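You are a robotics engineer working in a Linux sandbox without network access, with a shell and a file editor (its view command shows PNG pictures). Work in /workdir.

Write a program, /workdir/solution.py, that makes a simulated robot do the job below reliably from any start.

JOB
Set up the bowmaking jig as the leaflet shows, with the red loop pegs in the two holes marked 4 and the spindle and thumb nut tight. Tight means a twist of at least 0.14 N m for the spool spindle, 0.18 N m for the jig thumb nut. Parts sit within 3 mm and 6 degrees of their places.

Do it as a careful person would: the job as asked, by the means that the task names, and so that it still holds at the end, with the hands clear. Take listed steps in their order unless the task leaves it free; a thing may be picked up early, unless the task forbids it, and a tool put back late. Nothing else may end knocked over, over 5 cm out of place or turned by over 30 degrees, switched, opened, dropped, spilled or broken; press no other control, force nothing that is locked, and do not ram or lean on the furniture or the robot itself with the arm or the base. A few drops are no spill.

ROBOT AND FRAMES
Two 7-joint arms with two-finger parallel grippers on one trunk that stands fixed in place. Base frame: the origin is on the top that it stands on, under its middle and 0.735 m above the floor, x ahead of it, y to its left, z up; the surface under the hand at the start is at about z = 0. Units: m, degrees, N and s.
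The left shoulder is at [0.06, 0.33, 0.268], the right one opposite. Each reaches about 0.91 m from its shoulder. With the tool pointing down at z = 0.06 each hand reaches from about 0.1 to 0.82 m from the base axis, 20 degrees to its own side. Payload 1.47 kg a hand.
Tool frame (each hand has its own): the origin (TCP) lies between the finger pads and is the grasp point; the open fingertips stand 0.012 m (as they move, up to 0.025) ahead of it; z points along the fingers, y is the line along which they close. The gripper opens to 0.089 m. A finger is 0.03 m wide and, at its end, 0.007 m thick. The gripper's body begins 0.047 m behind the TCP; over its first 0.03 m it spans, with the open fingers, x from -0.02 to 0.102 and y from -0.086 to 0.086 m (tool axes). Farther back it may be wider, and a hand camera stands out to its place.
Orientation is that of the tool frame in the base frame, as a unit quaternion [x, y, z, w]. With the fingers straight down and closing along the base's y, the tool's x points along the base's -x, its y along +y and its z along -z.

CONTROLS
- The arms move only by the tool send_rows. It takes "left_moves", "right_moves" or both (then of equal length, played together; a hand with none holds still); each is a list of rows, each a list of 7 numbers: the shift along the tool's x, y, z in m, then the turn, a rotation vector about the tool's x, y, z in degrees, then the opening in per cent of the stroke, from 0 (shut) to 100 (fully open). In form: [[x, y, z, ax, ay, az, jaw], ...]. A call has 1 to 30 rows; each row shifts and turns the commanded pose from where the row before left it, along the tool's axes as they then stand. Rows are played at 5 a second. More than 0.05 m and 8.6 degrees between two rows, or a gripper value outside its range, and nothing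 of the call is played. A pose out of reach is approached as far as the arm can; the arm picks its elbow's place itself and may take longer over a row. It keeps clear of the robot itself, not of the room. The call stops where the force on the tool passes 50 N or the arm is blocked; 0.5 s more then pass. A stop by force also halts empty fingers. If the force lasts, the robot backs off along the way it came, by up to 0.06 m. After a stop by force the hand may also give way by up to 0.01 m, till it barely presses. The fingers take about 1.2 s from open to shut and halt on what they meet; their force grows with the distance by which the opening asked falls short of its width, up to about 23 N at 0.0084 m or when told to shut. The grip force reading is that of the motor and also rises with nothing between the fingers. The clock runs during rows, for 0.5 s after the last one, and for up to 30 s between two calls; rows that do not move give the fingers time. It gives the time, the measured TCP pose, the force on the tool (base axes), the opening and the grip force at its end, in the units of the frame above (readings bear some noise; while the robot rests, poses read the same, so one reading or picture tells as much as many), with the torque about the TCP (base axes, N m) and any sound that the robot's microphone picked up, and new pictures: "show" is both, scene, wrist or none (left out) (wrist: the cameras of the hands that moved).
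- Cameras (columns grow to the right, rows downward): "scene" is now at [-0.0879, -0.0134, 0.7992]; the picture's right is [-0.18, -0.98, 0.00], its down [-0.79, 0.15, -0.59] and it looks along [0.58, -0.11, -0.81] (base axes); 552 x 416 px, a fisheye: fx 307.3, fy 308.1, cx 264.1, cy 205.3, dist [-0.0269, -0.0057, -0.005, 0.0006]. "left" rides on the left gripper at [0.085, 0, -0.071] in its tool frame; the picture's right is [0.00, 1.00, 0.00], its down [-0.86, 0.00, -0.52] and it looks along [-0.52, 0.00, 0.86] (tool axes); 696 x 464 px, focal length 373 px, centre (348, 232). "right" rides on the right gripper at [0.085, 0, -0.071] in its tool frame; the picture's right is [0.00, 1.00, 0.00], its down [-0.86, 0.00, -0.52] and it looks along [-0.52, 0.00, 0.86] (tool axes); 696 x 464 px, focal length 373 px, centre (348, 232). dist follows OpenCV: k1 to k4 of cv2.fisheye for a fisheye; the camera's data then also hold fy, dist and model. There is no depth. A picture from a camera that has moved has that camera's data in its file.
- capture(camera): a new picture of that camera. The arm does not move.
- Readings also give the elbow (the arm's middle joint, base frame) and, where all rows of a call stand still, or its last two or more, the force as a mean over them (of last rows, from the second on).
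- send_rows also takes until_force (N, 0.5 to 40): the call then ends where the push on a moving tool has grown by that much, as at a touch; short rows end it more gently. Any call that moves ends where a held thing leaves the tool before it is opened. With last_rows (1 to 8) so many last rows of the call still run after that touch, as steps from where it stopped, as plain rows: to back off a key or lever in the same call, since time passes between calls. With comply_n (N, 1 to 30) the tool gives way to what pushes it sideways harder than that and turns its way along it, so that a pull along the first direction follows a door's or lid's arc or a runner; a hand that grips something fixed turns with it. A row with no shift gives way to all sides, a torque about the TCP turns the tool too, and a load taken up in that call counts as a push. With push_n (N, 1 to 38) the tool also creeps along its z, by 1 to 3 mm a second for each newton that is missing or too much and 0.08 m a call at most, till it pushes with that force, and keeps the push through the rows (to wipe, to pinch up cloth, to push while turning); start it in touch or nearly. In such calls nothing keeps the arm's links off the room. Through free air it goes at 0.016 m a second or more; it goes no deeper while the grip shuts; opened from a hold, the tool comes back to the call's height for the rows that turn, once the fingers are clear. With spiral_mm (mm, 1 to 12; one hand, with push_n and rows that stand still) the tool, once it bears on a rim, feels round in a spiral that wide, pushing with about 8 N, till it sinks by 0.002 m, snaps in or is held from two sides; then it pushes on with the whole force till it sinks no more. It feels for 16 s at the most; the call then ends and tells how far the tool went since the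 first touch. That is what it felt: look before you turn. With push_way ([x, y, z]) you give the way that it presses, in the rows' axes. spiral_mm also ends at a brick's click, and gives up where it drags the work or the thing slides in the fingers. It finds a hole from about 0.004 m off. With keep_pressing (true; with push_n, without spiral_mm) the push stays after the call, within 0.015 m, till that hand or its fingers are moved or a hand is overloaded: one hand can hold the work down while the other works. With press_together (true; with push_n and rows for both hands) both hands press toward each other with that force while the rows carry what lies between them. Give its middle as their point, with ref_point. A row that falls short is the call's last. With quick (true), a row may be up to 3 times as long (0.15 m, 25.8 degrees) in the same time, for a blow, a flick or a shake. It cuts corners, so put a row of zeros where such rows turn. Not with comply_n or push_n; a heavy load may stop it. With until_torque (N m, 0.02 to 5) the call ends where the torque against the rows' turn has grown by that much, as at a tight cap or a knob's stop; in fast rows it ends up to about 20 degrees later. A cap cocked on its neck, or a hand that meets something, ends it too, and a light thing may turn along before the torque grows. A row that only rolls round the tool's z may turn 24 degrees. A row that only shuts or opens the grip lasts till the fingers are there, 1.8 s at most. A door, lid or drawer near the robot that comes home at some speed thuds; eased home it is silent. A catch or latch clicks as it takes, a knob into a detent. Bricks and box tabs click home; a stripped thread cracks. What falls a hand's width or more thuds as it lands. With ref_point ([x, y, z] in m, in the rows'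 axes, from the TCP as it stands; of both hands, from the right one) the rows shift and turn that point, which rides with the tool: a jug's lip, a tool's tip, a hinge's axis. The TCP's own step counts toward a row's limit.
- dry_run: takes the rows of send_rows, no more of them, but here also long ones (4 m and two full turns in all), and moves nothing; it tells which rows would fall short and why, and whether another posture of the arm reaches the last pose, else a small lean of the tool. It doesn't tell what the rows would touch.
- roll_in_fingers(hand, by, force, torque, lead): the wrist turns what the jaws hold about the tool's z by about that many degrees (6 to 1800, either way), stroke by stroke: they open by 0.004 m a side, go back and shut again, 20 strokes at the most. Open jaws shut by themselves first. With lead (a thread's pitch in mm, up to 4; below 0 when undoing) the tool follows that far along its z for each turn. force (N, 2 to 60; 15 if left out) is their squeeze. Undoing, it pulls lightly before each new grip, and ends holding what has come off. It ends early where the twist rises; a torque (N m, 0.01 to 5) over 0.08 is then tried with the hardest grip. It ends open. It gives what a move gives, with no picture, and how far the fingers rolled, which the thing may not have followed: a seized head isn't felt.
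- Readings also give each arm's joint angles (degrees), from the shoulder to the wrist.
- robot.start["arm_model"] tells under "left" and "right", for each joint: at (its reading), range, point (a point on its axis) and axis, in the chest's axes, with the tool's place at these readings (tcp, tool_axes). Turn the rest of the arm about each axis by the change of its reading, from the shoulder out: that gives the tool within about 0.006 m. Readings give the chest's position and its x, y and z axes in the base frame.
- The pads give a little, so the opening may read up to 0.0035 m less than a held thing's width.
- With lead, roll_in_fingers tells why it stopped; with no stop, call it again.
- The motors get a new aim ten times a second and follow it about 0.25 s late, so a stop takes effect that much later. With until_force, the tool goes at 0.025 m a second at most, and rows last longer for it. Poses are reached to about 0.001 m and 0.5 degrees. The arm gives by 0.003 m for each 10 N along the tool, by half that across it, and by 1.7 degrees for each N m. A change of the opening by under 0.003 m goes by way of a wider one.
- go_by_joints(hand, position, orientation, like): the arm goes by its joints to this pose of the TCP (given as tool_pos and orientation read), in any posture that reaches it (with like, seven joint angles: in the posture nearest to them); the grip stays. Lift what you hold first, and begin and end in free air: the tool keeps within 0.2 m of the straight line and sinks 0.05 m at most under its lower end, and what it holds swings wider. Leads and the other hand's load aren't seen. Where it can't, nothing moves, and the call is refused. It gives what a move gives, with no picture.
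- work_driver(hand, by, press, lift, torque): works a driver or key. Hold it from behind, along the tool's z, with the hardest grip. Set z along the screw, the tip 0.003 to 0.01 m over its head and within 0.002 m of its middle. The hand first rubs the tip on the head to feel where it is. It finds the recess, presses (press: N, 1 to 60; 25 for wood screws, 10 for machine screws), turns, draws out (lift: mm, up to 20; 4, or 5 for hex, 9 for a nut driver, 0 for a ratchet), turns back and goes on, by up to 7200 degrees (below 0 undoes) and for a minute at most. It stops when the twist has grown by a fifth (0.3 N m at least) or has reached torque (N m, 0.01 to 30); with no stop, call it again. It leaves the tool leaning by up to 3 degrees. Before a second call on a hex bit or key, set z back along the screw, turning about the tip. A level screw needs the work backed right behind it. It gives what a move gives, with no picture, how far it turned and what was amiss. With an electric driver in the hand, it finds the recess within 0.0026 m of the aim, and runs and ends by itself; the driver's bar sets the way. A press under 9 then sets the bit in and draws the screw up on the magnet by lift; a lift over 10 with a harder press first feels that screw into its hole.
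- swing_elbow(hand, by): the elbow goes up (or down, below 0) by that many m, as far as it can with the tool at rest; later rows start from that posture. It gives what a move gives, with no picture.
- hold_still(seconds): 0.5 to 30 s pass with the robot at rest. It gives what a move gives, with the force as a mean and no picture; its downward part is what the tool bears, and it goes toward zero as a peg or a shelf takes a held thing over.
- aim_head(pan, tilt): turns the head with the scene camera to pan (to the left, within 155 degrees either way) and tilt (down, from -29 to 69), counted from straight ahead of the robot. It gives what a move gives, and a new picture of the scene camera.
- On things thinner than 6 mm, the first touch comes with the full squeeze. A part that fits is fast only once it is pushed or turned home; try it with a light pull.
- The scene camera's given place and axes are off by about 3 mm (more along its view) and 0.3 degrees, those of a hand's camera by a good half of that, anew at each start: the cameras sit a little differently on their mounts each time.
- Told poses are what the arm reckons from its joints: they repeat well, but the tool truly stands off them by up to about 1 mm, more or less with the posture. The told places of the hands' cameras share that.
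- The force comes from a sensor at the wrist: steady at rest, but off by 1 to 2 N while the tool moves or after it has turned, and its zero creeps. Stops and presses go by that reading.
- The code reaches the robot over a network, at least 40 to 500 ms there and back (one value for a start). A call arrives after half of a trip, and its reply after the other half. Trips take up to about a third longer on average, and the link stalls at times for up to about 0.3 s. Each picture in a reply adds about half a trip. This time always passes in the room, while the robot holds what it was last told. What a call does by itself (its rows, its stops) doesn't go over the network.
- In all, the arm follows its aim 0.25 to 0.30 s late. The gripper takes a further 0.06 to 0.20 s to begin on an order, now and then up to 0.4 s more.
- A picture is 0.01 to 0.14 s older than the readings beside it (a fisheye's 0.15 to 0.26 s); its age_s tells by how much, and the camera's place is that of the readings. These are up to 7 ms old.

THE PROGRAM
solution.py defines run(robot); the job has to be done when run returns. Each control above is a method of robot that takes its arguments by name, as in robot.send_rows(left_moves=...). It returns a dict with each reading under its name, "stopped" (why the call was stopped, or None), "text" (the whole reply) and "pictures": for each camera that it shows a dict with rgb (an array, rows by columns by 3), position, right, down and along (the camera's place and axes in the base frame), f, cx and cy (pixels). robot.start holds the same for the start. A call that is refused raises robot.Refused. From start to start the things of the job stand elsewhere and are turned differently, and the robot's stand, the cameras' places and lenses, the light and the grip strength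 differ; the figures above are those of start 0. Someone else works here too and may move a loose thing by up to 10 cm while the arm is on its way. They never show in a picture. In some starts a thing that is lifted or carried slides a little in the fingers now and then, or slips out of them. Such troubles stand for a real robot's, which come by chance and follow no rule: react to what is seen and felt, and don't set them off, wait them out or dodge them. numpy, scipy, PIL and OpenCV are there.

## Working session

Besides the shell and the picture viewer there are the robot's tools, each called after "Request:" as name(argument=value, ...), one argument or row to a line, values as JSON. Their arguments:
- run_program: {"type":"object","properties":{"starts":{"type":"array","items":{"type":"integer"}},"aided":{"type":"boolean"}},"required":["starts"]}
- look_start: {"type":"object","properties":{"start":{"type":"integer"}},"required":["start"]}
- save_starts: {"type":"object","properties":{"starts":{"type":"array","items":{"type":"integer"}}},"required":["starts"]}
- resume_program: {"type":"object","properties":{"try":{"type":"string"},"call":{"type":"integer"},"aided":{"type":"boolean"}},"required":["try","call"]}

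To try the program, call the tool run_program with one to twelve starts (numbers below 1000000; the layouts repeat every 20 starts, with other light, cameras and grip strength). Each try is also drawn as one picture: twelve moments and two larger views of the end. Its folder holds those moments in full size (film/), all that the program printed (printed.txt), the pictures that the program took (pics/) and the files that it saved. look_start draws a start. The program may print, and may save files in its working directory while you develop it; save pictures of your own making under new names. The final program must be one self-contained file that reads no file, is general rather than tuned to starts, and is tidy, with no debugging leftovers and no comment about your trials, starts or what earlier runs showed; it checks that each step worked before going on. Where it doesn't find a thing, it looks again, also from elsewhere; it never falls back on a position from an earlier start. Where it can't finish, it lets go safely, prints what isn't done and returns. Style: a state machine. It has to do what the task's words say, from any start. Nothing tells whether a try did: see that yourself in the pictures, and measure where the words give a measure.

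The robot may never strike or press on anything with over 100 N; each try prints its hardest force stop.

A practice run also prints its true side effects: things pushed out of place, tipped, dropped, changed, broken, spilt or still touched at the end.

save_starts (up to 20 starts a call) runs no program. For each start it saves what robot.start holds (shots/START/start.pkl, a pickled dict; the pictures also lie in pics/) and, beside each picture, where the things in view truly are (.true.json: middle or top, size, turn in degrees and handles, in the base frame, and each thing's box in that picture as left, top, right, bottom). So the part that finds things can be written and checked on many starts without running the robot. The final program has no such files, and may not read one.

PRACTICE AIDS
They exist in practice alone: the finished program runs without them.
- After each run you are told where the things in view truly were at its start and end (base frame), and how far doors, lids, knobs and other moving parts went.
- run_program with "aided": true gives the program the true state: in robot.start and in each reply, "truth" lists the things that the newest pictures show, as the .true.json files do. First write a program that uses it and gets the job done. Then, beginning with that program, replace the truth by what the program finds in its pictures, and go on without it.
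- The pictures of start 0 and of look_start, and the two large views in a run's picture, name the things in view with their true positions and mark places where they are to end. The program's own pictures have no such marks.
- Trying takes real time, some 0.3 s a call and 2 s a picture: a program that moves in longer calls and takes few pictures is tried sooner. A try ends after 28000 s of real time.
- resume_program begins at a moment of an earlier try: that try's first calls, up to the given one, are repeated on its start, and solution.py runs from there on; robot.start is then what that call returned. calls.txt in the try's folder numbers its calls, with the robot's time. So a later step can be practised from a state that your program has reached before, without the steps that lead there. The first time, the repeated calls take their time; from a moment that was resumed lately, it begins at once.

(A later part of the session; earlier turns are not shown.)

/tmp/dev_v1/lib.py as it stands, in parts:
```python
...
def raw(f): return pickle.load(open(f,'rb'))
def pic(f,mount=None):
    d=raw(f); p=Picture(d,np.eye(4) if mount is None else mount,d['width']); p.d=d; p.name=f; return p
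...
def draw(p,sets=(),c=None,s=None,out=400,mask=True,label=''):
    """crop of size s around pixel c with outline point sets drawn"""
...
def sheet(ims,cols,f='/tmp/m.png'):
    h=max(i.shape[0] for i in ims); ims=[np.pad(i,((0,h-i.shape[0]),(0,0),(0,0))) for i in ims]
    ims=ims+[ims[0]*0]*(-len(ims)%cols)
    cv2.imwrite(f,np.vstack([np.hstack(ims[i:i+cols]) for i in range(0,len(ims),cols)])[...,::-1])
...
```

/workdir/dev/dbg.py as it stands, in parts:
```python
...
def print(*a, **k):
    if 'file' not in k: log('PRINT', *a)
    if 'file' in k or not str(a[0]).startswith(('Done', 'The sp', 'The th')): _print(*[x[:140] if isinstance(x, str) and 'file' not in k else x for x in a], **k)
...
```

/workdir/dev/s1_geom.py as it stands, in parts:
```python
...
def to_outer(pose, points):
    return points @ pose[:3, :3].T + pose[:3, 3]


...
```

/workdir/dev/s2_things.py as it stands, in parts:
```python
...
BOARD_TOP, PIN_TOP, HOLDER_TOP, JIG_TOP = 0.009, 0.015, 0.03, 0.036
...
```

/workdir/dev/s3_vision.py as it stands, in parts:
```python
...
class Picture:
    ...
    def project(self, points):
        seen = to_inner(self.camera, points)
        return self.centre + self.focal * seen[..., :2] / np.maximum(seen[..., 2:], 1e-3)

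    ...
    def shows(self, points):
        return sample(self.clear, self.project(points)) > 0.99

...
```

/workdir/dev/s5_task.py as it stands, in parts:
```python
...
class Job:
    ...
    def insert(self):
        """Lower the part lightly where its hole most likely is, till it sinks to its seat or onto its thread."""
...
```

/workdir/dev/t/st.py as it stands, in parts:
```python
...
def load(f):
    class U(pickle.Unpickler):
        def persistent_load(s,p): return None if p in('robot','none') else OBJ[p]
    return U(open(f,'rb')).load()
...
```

```bash
cd /workdir; cat dev/t/lg.sh; cat dev/t/show.py; grep -n "DROP \|PRINT" runs/022_start116/log.txt | cut -c1-120; grep -A400 "DROP dowel" runs/022_start116/log.txt | grep -v "look\|ease\|  jig" | awk '/DROP dowel/{n++} n>=2' | cut -c1-190 | head -70
```

```text
#!/bin/bash
# lg.sh RUN FROM TO : condensed log between call numbers
awk -v a=$2 -v b=$3 '{c=$2; gsub(/[c\]]/,"",c); if (c+0>=a && c+0<=b) print}' /workdir/runs/$1/log.txt | grep -v "look p.* 0.32 *\]" | grep -v "travelled\|roll\|noway" | awk '/objection/{k=$4$5$6$7$8$9; if(k==p) next; p=k} {print}' | sed 's/the arm would meet//; s/  */ /g' | cut -c1-${4:-170}
sys=__import__('sys'); sys.path.insert(0,'/workdir/dev')
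from lib import *
# show.py run size out n n n ... : crop round the held part / TCP with outlines
run,size,out=sys.argv[1],int(sys.argv[2]),int(sys.argv[3]); ims=[]
for a in sys.argv[4:]:
    n,*k=a.split(':'); f=f'/workdir/runs/{run}/p{int(n):03}.pkl'; d=raw(f); p=pic(f,d['mount']); sets=[]; c=None
    if d['jig'] is not None: sets.append(to_outer(d['jig'],np.vstack([circle([x,y,0],r,0.003)[0] for x,y,r in JIG_HOLES])))
    if k:
        part=globals()[k[0]]; 
        if d['held'] is not None: pose=d['tool']@d['held']; sets.append(part_outline(part,pose,p.eye,0)[0]); c=p.project(pose[:3,3])
        else:
            ts=[t for t in d['truth'] if KIND.get(t['name']) is part]; cs=[p.project(np.array(t['centre'])) for t in ts]; c=min(cs,key=lambda c:np.linalg.norm(c-p.centre))
    ims.append(draw(p,sets,c if size else None,size,out,label=a))
sheet(ims,min(len(ims),1600//out))
44:[160s c79] DROP dowel [0.384 0.139 0.161]
45:[160s c79] PRINT MEASURE: DROPPED dowel
94:[308s c156] PRINT Done: first dowel in its centre hole.
112:[353s c182] DROP dowel [0.444 0.263 0.249]
113:[353s c182] PRINT MEASURE: DROPPED dowel
348:[1071s c572] PRINT Not done: second dowel in its centre hole; first loop peg in a hole marked 4; second loop peg in 
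[353s c182] DROP dowel [0.444 0.263 0.249]
[353s c182] PRINT MEASURE: DROPPED dowel
[353s c182] RECOVER dowel
[354s c183] SURVEY dowel
[386s c210] TAKE_STOCK dowel
[386s c210]   search dowel [0.56, 0.18] ['[0.449 0.245 0.014] t90 e-t [-0.4 -0.1  0.1] tilt 90'] 9.3s
[386s c210]   search loop peg [0.69, 0.67] ['[0.26  0.22  0.047] t0 e-t [ 0.2 -0.2  0.3] tilt 0', '[0.26  0.281 0.046] t0 e-t [-0.3  0.8 -0.5] tilt 0'] 5.0s
[386s c210]   search spindle [0.63] ['[ 0.5   -0.102  0.048] t0 e-t [1.  0.2 1.1] tilt 0'] 6.0s
[386s c210]   search spool [0.47] ['[ 0.185 -0.136  0.03 ] t0 e-t [ 0.3 -0.3 -0.3] tilt 0'] 6.8s
[386s c210]   search washer [0.59, 0.16] ['[0.255 0.36  0.016] t0 e-t [ 0.5 -0.7  1.6] tilt 0'] 6.2s
[386s c210]   search thumb nut [0.59] ['[0.193 0.193 0.017] t0 e-t [0.1 0.4 1.8] tilt 0'] 3.4s
[386s c210] CHOOSE dowel
[386s c210]   plan ('left', 'yaw 97 tilt 45 w10+5', 'grip', [-11.0, 0.0, 24.0], True, [0.389, 0.13, 0.018], 'yaw -30 tilt 45') 0.3s
[421s c212] LOCATE dowel
[425s c215]   travelled [0.498 0.295 0.2  ] F [ 0.  -0.1  0.3]
[432s c219]   travelled [0.473 0.222 0.139] F [ 0.   0.1 -0.1]
[433s c221]   search dowel [0.57, 0.13] ['[0.448 0.245 0.013] t90 e-t [-0.6 -0.1 -0.6] tilt 90'] 2.2s
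[433s c221] APPROACH dowel
[433s c221]   plan ('left', 'yaw 97 tilt 0 w10+5', 'grip', [0.0, 0.0, 22.0], False, [0.582, 0.369, 0.014], 'yaw 0 tilt 0') 1.4s
[442s c223]   travelled [0.452 0.217 0.074] F [-0.3  0.2  0. ]
[442s c223] PICK dowel
[443s c225]   search dowel [0.56] ['[0.449 0.245 0.014] t90 e-t [-0.2  0.   0. ] tilt 90'] 5.0s
[460s c233]   shut 0.0095 28.4
[463s c235] SET_DOWN dowel
[473s c239]   travelled [0.494 0.369 0.055] F [ 0.   0.3 -0.1]
[478s c241]   touch [ 0.3 -0.1  8. ] z 0.0356 foot [192.8 238.9 -22.2] F [-0.2 -0.3  0.3]
[481s c243] CHOOSE dowel
[481s c243]   plan ('left', 'yaw 0 tilt 45 w10+14', 'grip', [-11.0, 0.0, 24.0], True, [0.389, 0.13, 0.018], 'yaw -30 tilt 45') 0.4s
[481s c243] LOCATE dowel
[490s c248]   travelled [0.472 0.419 0.199] F [0.1 0.  0.2]
[496s c252]   travelled [0.546 0.393 0.139] F [ 0.3 -0.4  0.1]
[497s c254]   search dowel [0.6] ['[0.523 0.368 0.013] t90 e-t [-1.  -1.7 -0.9] tilt 90'] 1.5s
[497s c254] APPROACH dowel
[497s c254]   plan ('left', 'yaw -0 tilt 0 w10+14', 'grip', [0.0, 0.0, 22.0], False, [0.582, 0.449, 0.014], 'yaw 0 tilt 0') 0.7s
[504s c256]   travelled [0.495 0.369 0.057] F [ 0.2 -0.2 -0.2]
[504s c256] PICK dowel
[506s c258]   search dowel [0.53] ['[0.523 0.369 0.014] t90 e-t [-0.8 -1.1  0.4] tilt 90'] 3.3s
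[520s c266]   shut 0.0101 27.7
[523s c268] SET_DOWN dowel
[528s c270]   travelled [0.494 0.449 0.056] F [ 0.1 -0.1 -0.1]
[532s c272]   touch [0.1 0.2 8.6] z 0.0366 foot [193.  318.6 -21.2] F [ 0.  -0.3  0.8]
[535s c274] CHOOSE dowel
[535s c274]   plan ('left', 'yaw 0 tilt 45 w10+14', 'grip', [-11.0, -0.0, 24.0], True, [0.389, 0.13, 0.018], 'yaw -30 tilt 45') 0.3s
[535s c274] LOCATE dowel
[544s c279]   travelled [0.472 0.499 0.199] F [0.1 0.1 0.2]
[550s c283]   travelled [0.546 0.473 0.139] F [ 0.4 -0.5  0. ]
[551s c285]   search dowel [0.6, 0.13] ['[0.521 0.448 0.013] t90 e-t [-0.6 -1.8 -1. ] tilt 90'] 1.5s
[551s c285] APPROACH dowel
[551s c285]   plan ('left', 'yaw -0 tilt 0 w10+14', 'grip', [0.0, -0.0, 22.0], False, [0.582, 0.369, 0.014], 'yaw 0 tilt 0') 0.8s
[559s c287]   travelled [0.494 0.448 0.057] F [0.4 0.3 0. ]
[559s c287] PICK dowel
[560s c289]   search dowel [0.54, 0.13] ['[0.522 0.449 0.014] t90 e-t [-0.2 -1.2 -0. ] tilt 90'] 4.2s
[571s c293]   shut 0.0101 28.4
[574s c295] SET_DOWN dowel
[578s c297]   travelled [0.494 0.369 0.056] F [-0.1  0.1  0.1]
[583s c299]   touch [0.2 0.1 8. ] z 0.0366 foot [192.8 239.  -21.9] F [0.3 0.  0.3]
[586s c301] CHOOSE dowel
[586s c301]   plan ('left', 'yaw -0 tilt 45 w10+14', 'grip', [-11.0, 0.0, 24.0], True, [0.389, 0.13, 0.018], 'yaw -30 tilt 45') 0.8s
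[586s c301] LOCATE dowel
[595s c306]   travelled [0.472 0.419 0.199] F [-0.4  0.  -0.2]
[602s c310]   travelled [0.546 0.393 0.14 ] F [ 0.4 -0.2  0.1]
[603s c312]   search dowel [0.6] ['[0.522 0.369 0.013] t90 e-t [-1.  -1.1 -0.6] tilt 90'] 1.9s
[603s c312] APPROACH dowel
[603s c312]   plan ('left', 'yaw -0 tilt 0 w10+14', 'grip', [-0.0, 0.0, 22.0], False, [0.582, 0.449, 0.014], 'yaw 0 tilt 0') 0.6s
[610s c314]   travelled [0.494 0.369 0.057] F [ 0.4  0.  -0.1]
[610s c314] PICK dowel
[612s c316]   search dowel [0.54] ['[0.522 0.369 0.014] t90 e-t [-1.  -0.6  0.3] tilt 90'] 2.3s
[624s c324]   shut 0.0101 27.5
[628s c326] SET_DOWN dowel
[632s c328]   travelled [0.492 0.449 0.056] F [ 0.2 -0.3 -0.2]
```

View /workdir/runs/022_start113/film.png

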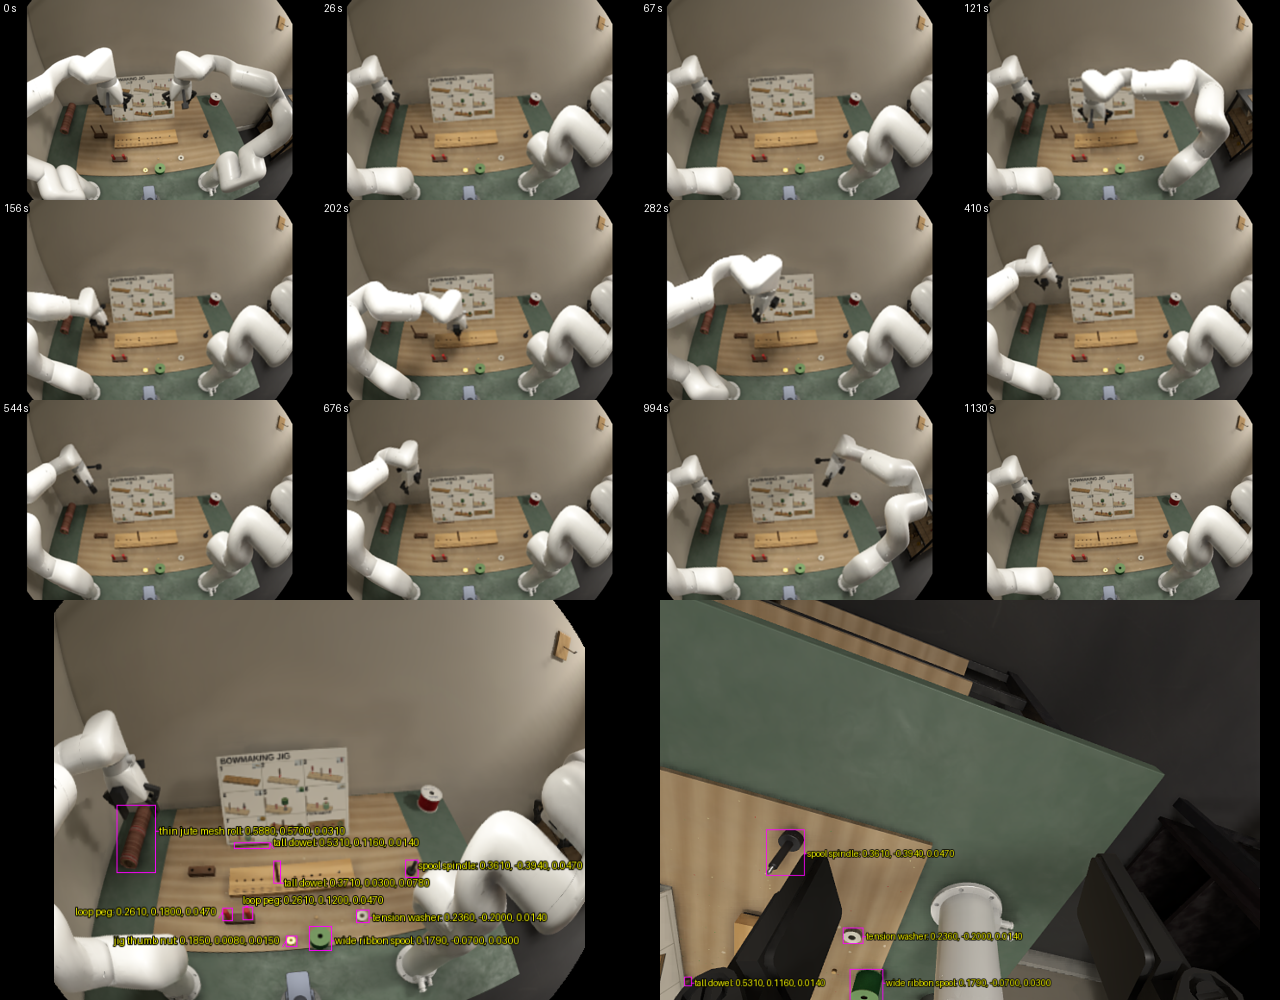

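```bash
cd /workdir; for s in 100 107 109; do echo == $s; c=$(grep "not where they were" runs/022_start$s/log.txt | head -1 | sed 's/.* c\([0-9]*\)\].*/\1/'); dev/t/lg.sh 022_start$s $((c-26)) $c 190 | grep -v "look p"; grep " cal " runs/022_start$s/log.txt | grep left; done
```

```text
== 100
[1177s c625] search loop peg [0.64] ['[0.417 0.102 0.044] t90 e-t [ 0.3 -0.6 -0.3] tilt 90'] 1.5s
[1177s c625] APPROACH loop peg
[1177s c625] plan ('left', 'yaw -19 tilt 30 w16+14', 'grip', [11.0, 0.0, 21.0], True, [0.43, 0.108, 0.02], 'yaw 30 tilt 60') 0.7s
[1182s c627] PICK loop peg
[1183s c629] search loop peg [0.64] ['[0.417 0.102 0.044] t90 e-t [ 0.1 -1.1 0.2] tilt 90'] 2.4s
[1198s c637] shut 0.0156 28.2
[1201s c639] MEASURE loop peg
[1211s c645] jigfit 0.00
[1211s c645] PRINT MEASURE: the jig's holes are not where they were
[1211s c645] RECOVER loop peg
[77s c50]   cal left [430.9  29.5  36. ] [ 0.5 -0.6  0.5]
[231s c131]   cal left [429.8   6.5  36. ] [ 0.5 -0.6  0.6]
[1132s c615]   cal left [429.9   6.3  36. ] [ 0.4 -0.4  0.6]
== 107
[990s c503] search loop peg [0.66] ['[0.426 0.133 0.044] t90 e-t [-0.6 1.5 -0.1] tilt 90'] 1.5s
[990s c503] APPROACH loop peg
[990s c503] plan ('left', 'yaw -20 tilt 30 w16+14', 'grip', [11.0, 0.0, 21.0], True, [0.43, 0.132, 0.02], 'yaw 30 tilt 60') 0.3s
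[995s c505] PICK loop peg
[996s c507] search loop peg [0.69] ['[0.426 0.133 0.044] t90 e-t [-0.7 1.4 -0. ] tilt 90'] 1.9s
[1011s c515] shut 0.0158 28.0
[1014s c517] MEASURE loop peg
[1024s c523] jigfit 0.00
[1024s c523] PRINT MEASURE: the jig's holes are not where they were
[1024s c523] RECOVER loop peg
[80s c50]   cal left [430.2  30.6  36. ] [ 0.5 -2.3 -2.5]
== 109
[976s c444] search loop peg [0.66] ['[0.451 0.12 0.044] t90 e-t [-0.5 0.7 -0.4] tilt 90'] 1.6s
[976s c444] APPROACH loop peg
[976s c444] plan ('left', 'yaw -13 tilt 30 w16+14', 'grip', [11.0, -0.0, 21.0], True, [0.43, 0.132, 0.02], 'yaw 30 tilt 60') 0.2s
[982s c446] PICK loop peg
[984s c448] search loop peg [0.68] ['[0.45 0.12 0.043] t90 e-t [-0.9 0.6 -0.6] tilt 90'] 2.2s
[1000s c456] shut 0.0157 28.3
[1004s c458] MEASURE loop peg
[1016s c464] jigfit 0.00
[1016s c464] PRINT MEASURE: the jig's holes are not where they were
[1016s c464] RECOVER loop peg
[94s c50]   cal left [430.1  29.8  35.9] [ 0.7  2.5 -3.3]
```

```bash
cd /workdir; dev/t/lg.sh 022_start100 60 135 190; sed -n 66,84p runs/022_start100/calls.txt | cut -c1-260
```

```text
[124s c62] look p016 left [0.505 0.225 0.197] J [ 12 0 1 122 0 58 -32]
[124s c62] search dowel [0.6, 0.53] ['[0.481 0.31 0.072] t0 e-t [ 0.2 -0.5 -0.2] tilt 0', '[0.481 0.25 0.071] t0 e-t [ 0. -0.4 -0.6] tilt 0'] 1.8s
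[124s c62] APPROACH dowel
[124s c62] plan ('left', 'yaw -15 tilt 0 w10+14', 'grip', [0.0, 0.0, 12.0], True, [0.422, 0.03, 0.018], 'yaw -0 tilt 0') 1.1s
[130s c64] PICK dowel
[131s c66] look p017 left [0.481 0.25 0.17 ] J [ 10 -4 1 131 0 52 -4]
[131s c66] search dowel [0.59, 0.53] ['[0.481 0.309 0.072] t0 e-t [ 0.2 -0.6 -0.1] tilt 0', '[0.481 0.249 0.072] t0 e-t [ 0.1 -0.6 -0.5] tilt 0'] 3.7s
[147s c74] shut 0.0099 28.4
[151s c76] MEASURE dowel
[154s c79] DROP dowel [0.478 0.196 0.152]
[154s c79] PRINT MEASURE: DROPPED dowel
[154s c79] RECOVER dowel
[158s c81] SURVEY dowel
[190s c108] CALIBRATE dowel
[196s c112] look p026 right [0.43 0.009 0.18 ] J [ 43 8 0 115 0 56 120]
[201s c115] look p027 right [0.43 0.007 0.199] J [ 34 7 8 113 -1 60 1]
[207s c118] look p028 right [0.43 0.006 0.18 ] J [ 26 9 17 115 -3 57 -118]
[207s c118] jigfit 0.81
[219s c125] look p029 left [0.43 0.007 0.181] J [ 39 7 2 117 0 56 -120]
[225s c128] look p030 left [0.43 0.006 0.198] J [ 42 6 -1 115 0 59 0]
[231s c131] look p031 left [0.43 0.007 0.181] J [ 46 7 -5 117 1 56 119]
[231s c131] jigfit 0.81
[231s c131] cal right [429.1 6.7 36. ] [-2.1 1.9 -0.6]
[231s c131] cal left [429.8 6.5 36. ] [ 0.5 -0.6 0.6]
[231s c131] TAKE_STOCK dowel
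[231s c131] search dowel [0.63, 0.59, 0.19] ['[0.48 0.227 0.071] t0 e-t [ 1. 0. -0.5] tilt 0', '[0.48 0.281 0.072] t6 e-t [ 0.7 0.4 -0.4] tilt 6'] 10.5s
[231s c131] search loop peg [0.71, 0.68] ['[0.31 0.096 0.045] t0 e-t [-0.3 -0.7 -2.1] tilt 0', '[0.31 0.157 0.045] t0 e-t [-0.3 -0.1 -1.7] tilt 0'] 6.0s
[231s c131] search spindle [0.7, 0.18] ['[ 0.515 -0.353 0.047] t0 e-t [-0.2 0.7 -0.3] tilt 0'] 9.5s
[231s c131] search spool [0.55] ['[ 0.291 -0.183 0.031] t0 e-t [-0.7 -0.2 0.9] tilt 0'] 5.1s
[231s c131] search washer [0.66, 0.29] ['[ 0.513 -0.256 0.014] t0 e-t [-0.5 1. -0.1] tilt 0'] 4.3s
[231s c131] search thumb nut [0.69] ['[ 0.425 -0.368 0.016] t0 e-t [-0. 0.4 1.1] tilt 0'] 1.8s
[231s c131] CHOOSE dowel
[231s c131] plan ('left', 'yaw -45 tilt 0 w10+14', 'grip', [-0.0, 0.0, 12.0], True, [0.421, 0.006, 0.018], 'yaw 0 tilt 0') 1.0s
[231s c131] LOCATE dowel
66 131.2 s capture
67 136.7 s send_rows
68 140.3 s send_rows
69 141.3 s send_rows
70 142.3 s send_rows
71 143.3 s send_rows
72 144.3 s send_rows
73 145.9 s send_rows
74 147.3 s send_rows
75 148.3 s send_rows
76 150.9 s send_rows
77 151.0 s dry_run
78 152.0 s send_rows
79 154.5 s send_rows
80 156.8 s send_rows
81 158.2 s send_rows
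82 160.4 s go_by_joints
83 162.0 s send_rows
84 163.1 s hold_still
```

```bash
cd /workdir; c=$(grep "in the way across" runs/022_start102/log.txt | head -1 | sed 's/.* c\([0-9]*\)\].*/\1/'); dev/t/lg.sh 022_start102 $((c-24)) $((c+8)) 190;  c=$(grep "fell short" runs/022_start109/log.txt | head -1 | sed 's/.* c\([0-9]*\)\].*/\1/'); dev/t/lg.sh 022_start109 $((c-16)) $((c+1)) 190; c=$(grep "did not close" runs/022_start109/log.txt | head -1 | sed 's/.* c\([0-9]*\)\].*/\1/'); dev/t/lg.sh 022_start109 $((c-16)) $((c+1)) 190;  c=$(grep "would fall short" runs/022_start107/log.txt | grep PRINT | head -1 | sed 's/.* c\([0-9]*\)\].*/\1/'); dev/t/lg.sh 022_start107 $((c-24)) $((c+1)) 190;
```

```text
[231s c112] look p026 left [0.431 0.16 0.257] J [ 23 -13 1 125 0 67 -110]
[237s c116] look p027 left [0.506 0.186 0.198] J [ 16 2 2 120 0 58 -27]
[237s c116] search dowel [0.55, 0.15] ['[0.481 0.21 0.071] t0 e-t [-0.1 -0.3 -0.9] tilt 0'] 2.4s
[237s c116] APPROACH dowel
[237s c116] plan ('left', 'yaw -15 tilt 0 w10+14', 'grip', [0.0, 0.0, 12.0], True, [0.422, -0.07, 0.018], 'yaw -180 tilt 0') 1.3s
[244s c118] PICK dowel
[245s c120] look p028 left [0.481 0.21 0.17 ] J [ 15 -2 1 129 0 53 0]
[245s c120] search dowel [0.54, 0.12, 0.11] ['[0.481 0.21 0.071] t0 e-t [-0.1 -0.2 -1.1] tilt 0'] 4.8s
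[262s c128] shut 0.0099 27.9
[266s c130] MEASURE dowel
[277s c134] PRINT MEASURE: something is in the way across
[277s c134] RECOVER dowel
[290s c138] touch [ 0.6 -0. 6.9] z 0.108 foot [-31.1 219.7 -28.1] F [ 0.1 -0.1 0.7]
[296s c142] SURVEY dowel
[619s c278] PICK loop peg
[620s c280] look p051 left [0.35 0.048 0.153] J [ 87 -26 -45 159 76 7 -110]
[620s c280] search loop peg [0.76, 0.71] ['[0.309 0.182 0.045] t0 e-t [-1.2 2.2 -1.9] tilt 0', '[0.349 0.052 0.017] t90 e-t [ 0.1 0.3 -0.5] tilt 90'] 2.5s
[640s c288] shut 0.016 27.7
[644s c290] SET_DOWN loop peg
[651s c293] PRINT SET_DOWN: the left arm fell short
[651s c293] RECOVER loop peg
[1703s c723] look p118 right [0.487 0.075 0.198] J [ 42 24 2 90 -1 66 -91]
[1710s c727] look p119 right [0.562 0.05 0.138] J [ 47 37 -13 82 9 63 -13]
[1710s c727] search washer [0.55] ['[0.538 0.024 0.013] t0 e-t [-0.3 -1.6 -0.9] tilt 0'] 0.8s
[1710s c727] APPROACH washer
[1710s c727] plan ('right', 'yaw 75 tilt 0 w34+14', 'grip', [0.0, -0.0, 22.0], True, [0.43, -0.156, 0.092], 'yaw -0 tilt 0') 0.5s
[1716s c729] PICK washer
[1718s c731] look p120 right [0.538 0.025 0.078] J [ 43 34 -7 96 5 51 -42]
[1718s c731] search washer [0.51] ['[0.538 0.025 0.013] t0 e-t [-0.3 -1.2 -1. ] tilt 0'] 1.5s
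[1733s c739] shut 0.0 20.4
[1733s c739] PRINT PICK: the fingers did not close on the washer
[1733s c739] RECOVER washer
[445s c219] look p044 left [0.49 0.02 0.167] J [ 34 15 2 108 -1 57 -9]
[445s c219] search dowel [0.67] ['[0.466 0.045 0.041] t90 e-t [-0.2 0.6 0.1] tilt 90'] 3.1s
[445s c219] APPROACH dowel
[445s c219] plan ('left', 'yaw -94 tilt 45 w10+14', 'grip', [-11.0, -0.0, 24.0], True, [0.439, 0.03, 0.018], 'yaw -30 tilt 45') 0.3s
[456s c222] PICK dowel
[457s c224] look p045 left [0.468 0.081 0.088] J [ 12 14 5 132 68 47 -132]
[457s c224] search dowel [0.7, 0.13] ['[0.466 0.045 0.041] t90 e-t [-0.3 0.6 0. ] tilt 90'] 5.6s
[474s c232] shut 0.0099 27.9
[478s c234] MEASURE dowel
[478s c235] objection [0.46 0.018 0.115] yaw -30 tilt 45 9 (row 7: the arm is stretched; short by 0.006 m and 6.0 degrees; anothe
[480s c241] PRINT MEASURE: left hand would fall short: row 7, 8, 9, 10, 11, 12 (row 7: the arm is stretched; short by 0.005 m and 5.0 degrees; another posture of the arm reaches the last pos
[480s c241] RECOVER dowel
```

```bash
cd /workdir; export OMP_NUM_THREADS=1 OPENBLAS_NUM_THREADS=1; python3 - <<'EOF'
import json,glob
for f in glob.glob('/workdir/shots/13/pics/*scene*.true.json'):
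    for t in json.load(open(f))['things']:
        if 'leaflet' in t['name'] or 'jig' in t['name']: print(t)
EOF
grep -A3 "did not close" runs/022_start109/log.txt | head -0; grep "search washer" runs/022_start109/log.txt | tail -6 | cut -c1-150
cat > /tmp/v.py <<'EOF'
import sys; sys.path.insert(0,'/workdir/dev')
from lib import *
ims=[]
for run,tgt,ns in (('022_start113',[.531,.116,.014],range(24,48)),('022_start102',[.583,.069,.014],range(18,26))):
  for n in ns:
    f=f'/workdir/runs/{run}/p{n:03}.pkl'; d=raw(f); p=pic(f,d['mount']); t=np.array(tgt)
    if p.shows(t) and len(ims)<12 and d['board'] is not None:
        b=d['board']; line=to_outer(b,np.array([[.155,y,BOARD_TOP-JIG_TOP] for y in np.arange(-.255,.176,.01)]+[[.155+.025/1.4,y,BOARD_TOP-JIG_TOP+.025] for y in np.arange(-.255,.176,.01)]))
        ims.append(draw(p,[line],p.project(t),240,400,label=f'{run[-3:]} {n} {d["tool"][:3,3].round(2)}'))
sheet(ims,4)
EOF
python3 /tmp/v.py
```

```text
{'name': 'jig thumb nut', 'centre': [0.185, 0.008, 0.015], 'size': [0.026, 0.025, 0.012], 'yaw': 118.0, 'tilt': 0, 'foot_top_z': [0.009, 0.021], 'box': [212, 211, 223, 222]}
{'name': 'bowmaking jig', 'centre': [0.38, -0.01, 0.027], 'size': [0.38, 0.096, 0.036], 'yaw': -90.0, 'tilt': 0, 'foot_top_z': [0.009, 0.045], 'box': [140, 120, 272, 188]}
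{'name': 'jig project board', 'centre': [0.448, -0.01, 0.015], 'size': [0.88, 0.575, 0.03], 'yaw': -90.0, 'tilt': 0, 'foot_top_z': [0.0, 0.03], 'box': [73, 52, 361, 274]}
{'name': 'leaflet', 'centre': [0.634, -0.01, 0.142], 'size': [0.42, 0.193, 0.265], 'yaw': -90.0, 'tilt': 0, 'foot_top_z': [0.009, 0.274], 'box': [88, 15, 256, 141]}
[1314s c614]   search washer [0.6] ['[0.537 0.025 0.012] t0 e-t [-1.  -0.6 -1.7] tilt 0'] 5.5s
[1710s c727]   search washer [0.55] ['[0.538 0.024 0.013] t0 e-t [-0.3 -1.6 -0.9] tilt 0'] 0.8s
[1718s c731]   search washer [0.51] ['[0.538 0.025 0.013] t0 e-t [-0.3 -1.2 -1. ] tilt 0'] 1.5s
[1777s c768]   search washer [0.6] ['[0.541 0.096 0.013] t0 e-t [-0.3 -0.2 -1.4] tilt 0'] 4.7s
[1808s c779]   search washer [0.59] ['[0.541 0.095 0.013] t0 e-t [ 0.1 -1.3 -1. ] tilt 0'] 0.9s
[1815s c783]   search washer [0.56] ['[0.541 0.095 0.013] t0 e-t [ 0.1 -1.2 -1. ] tilt 0'] 1.2s
```

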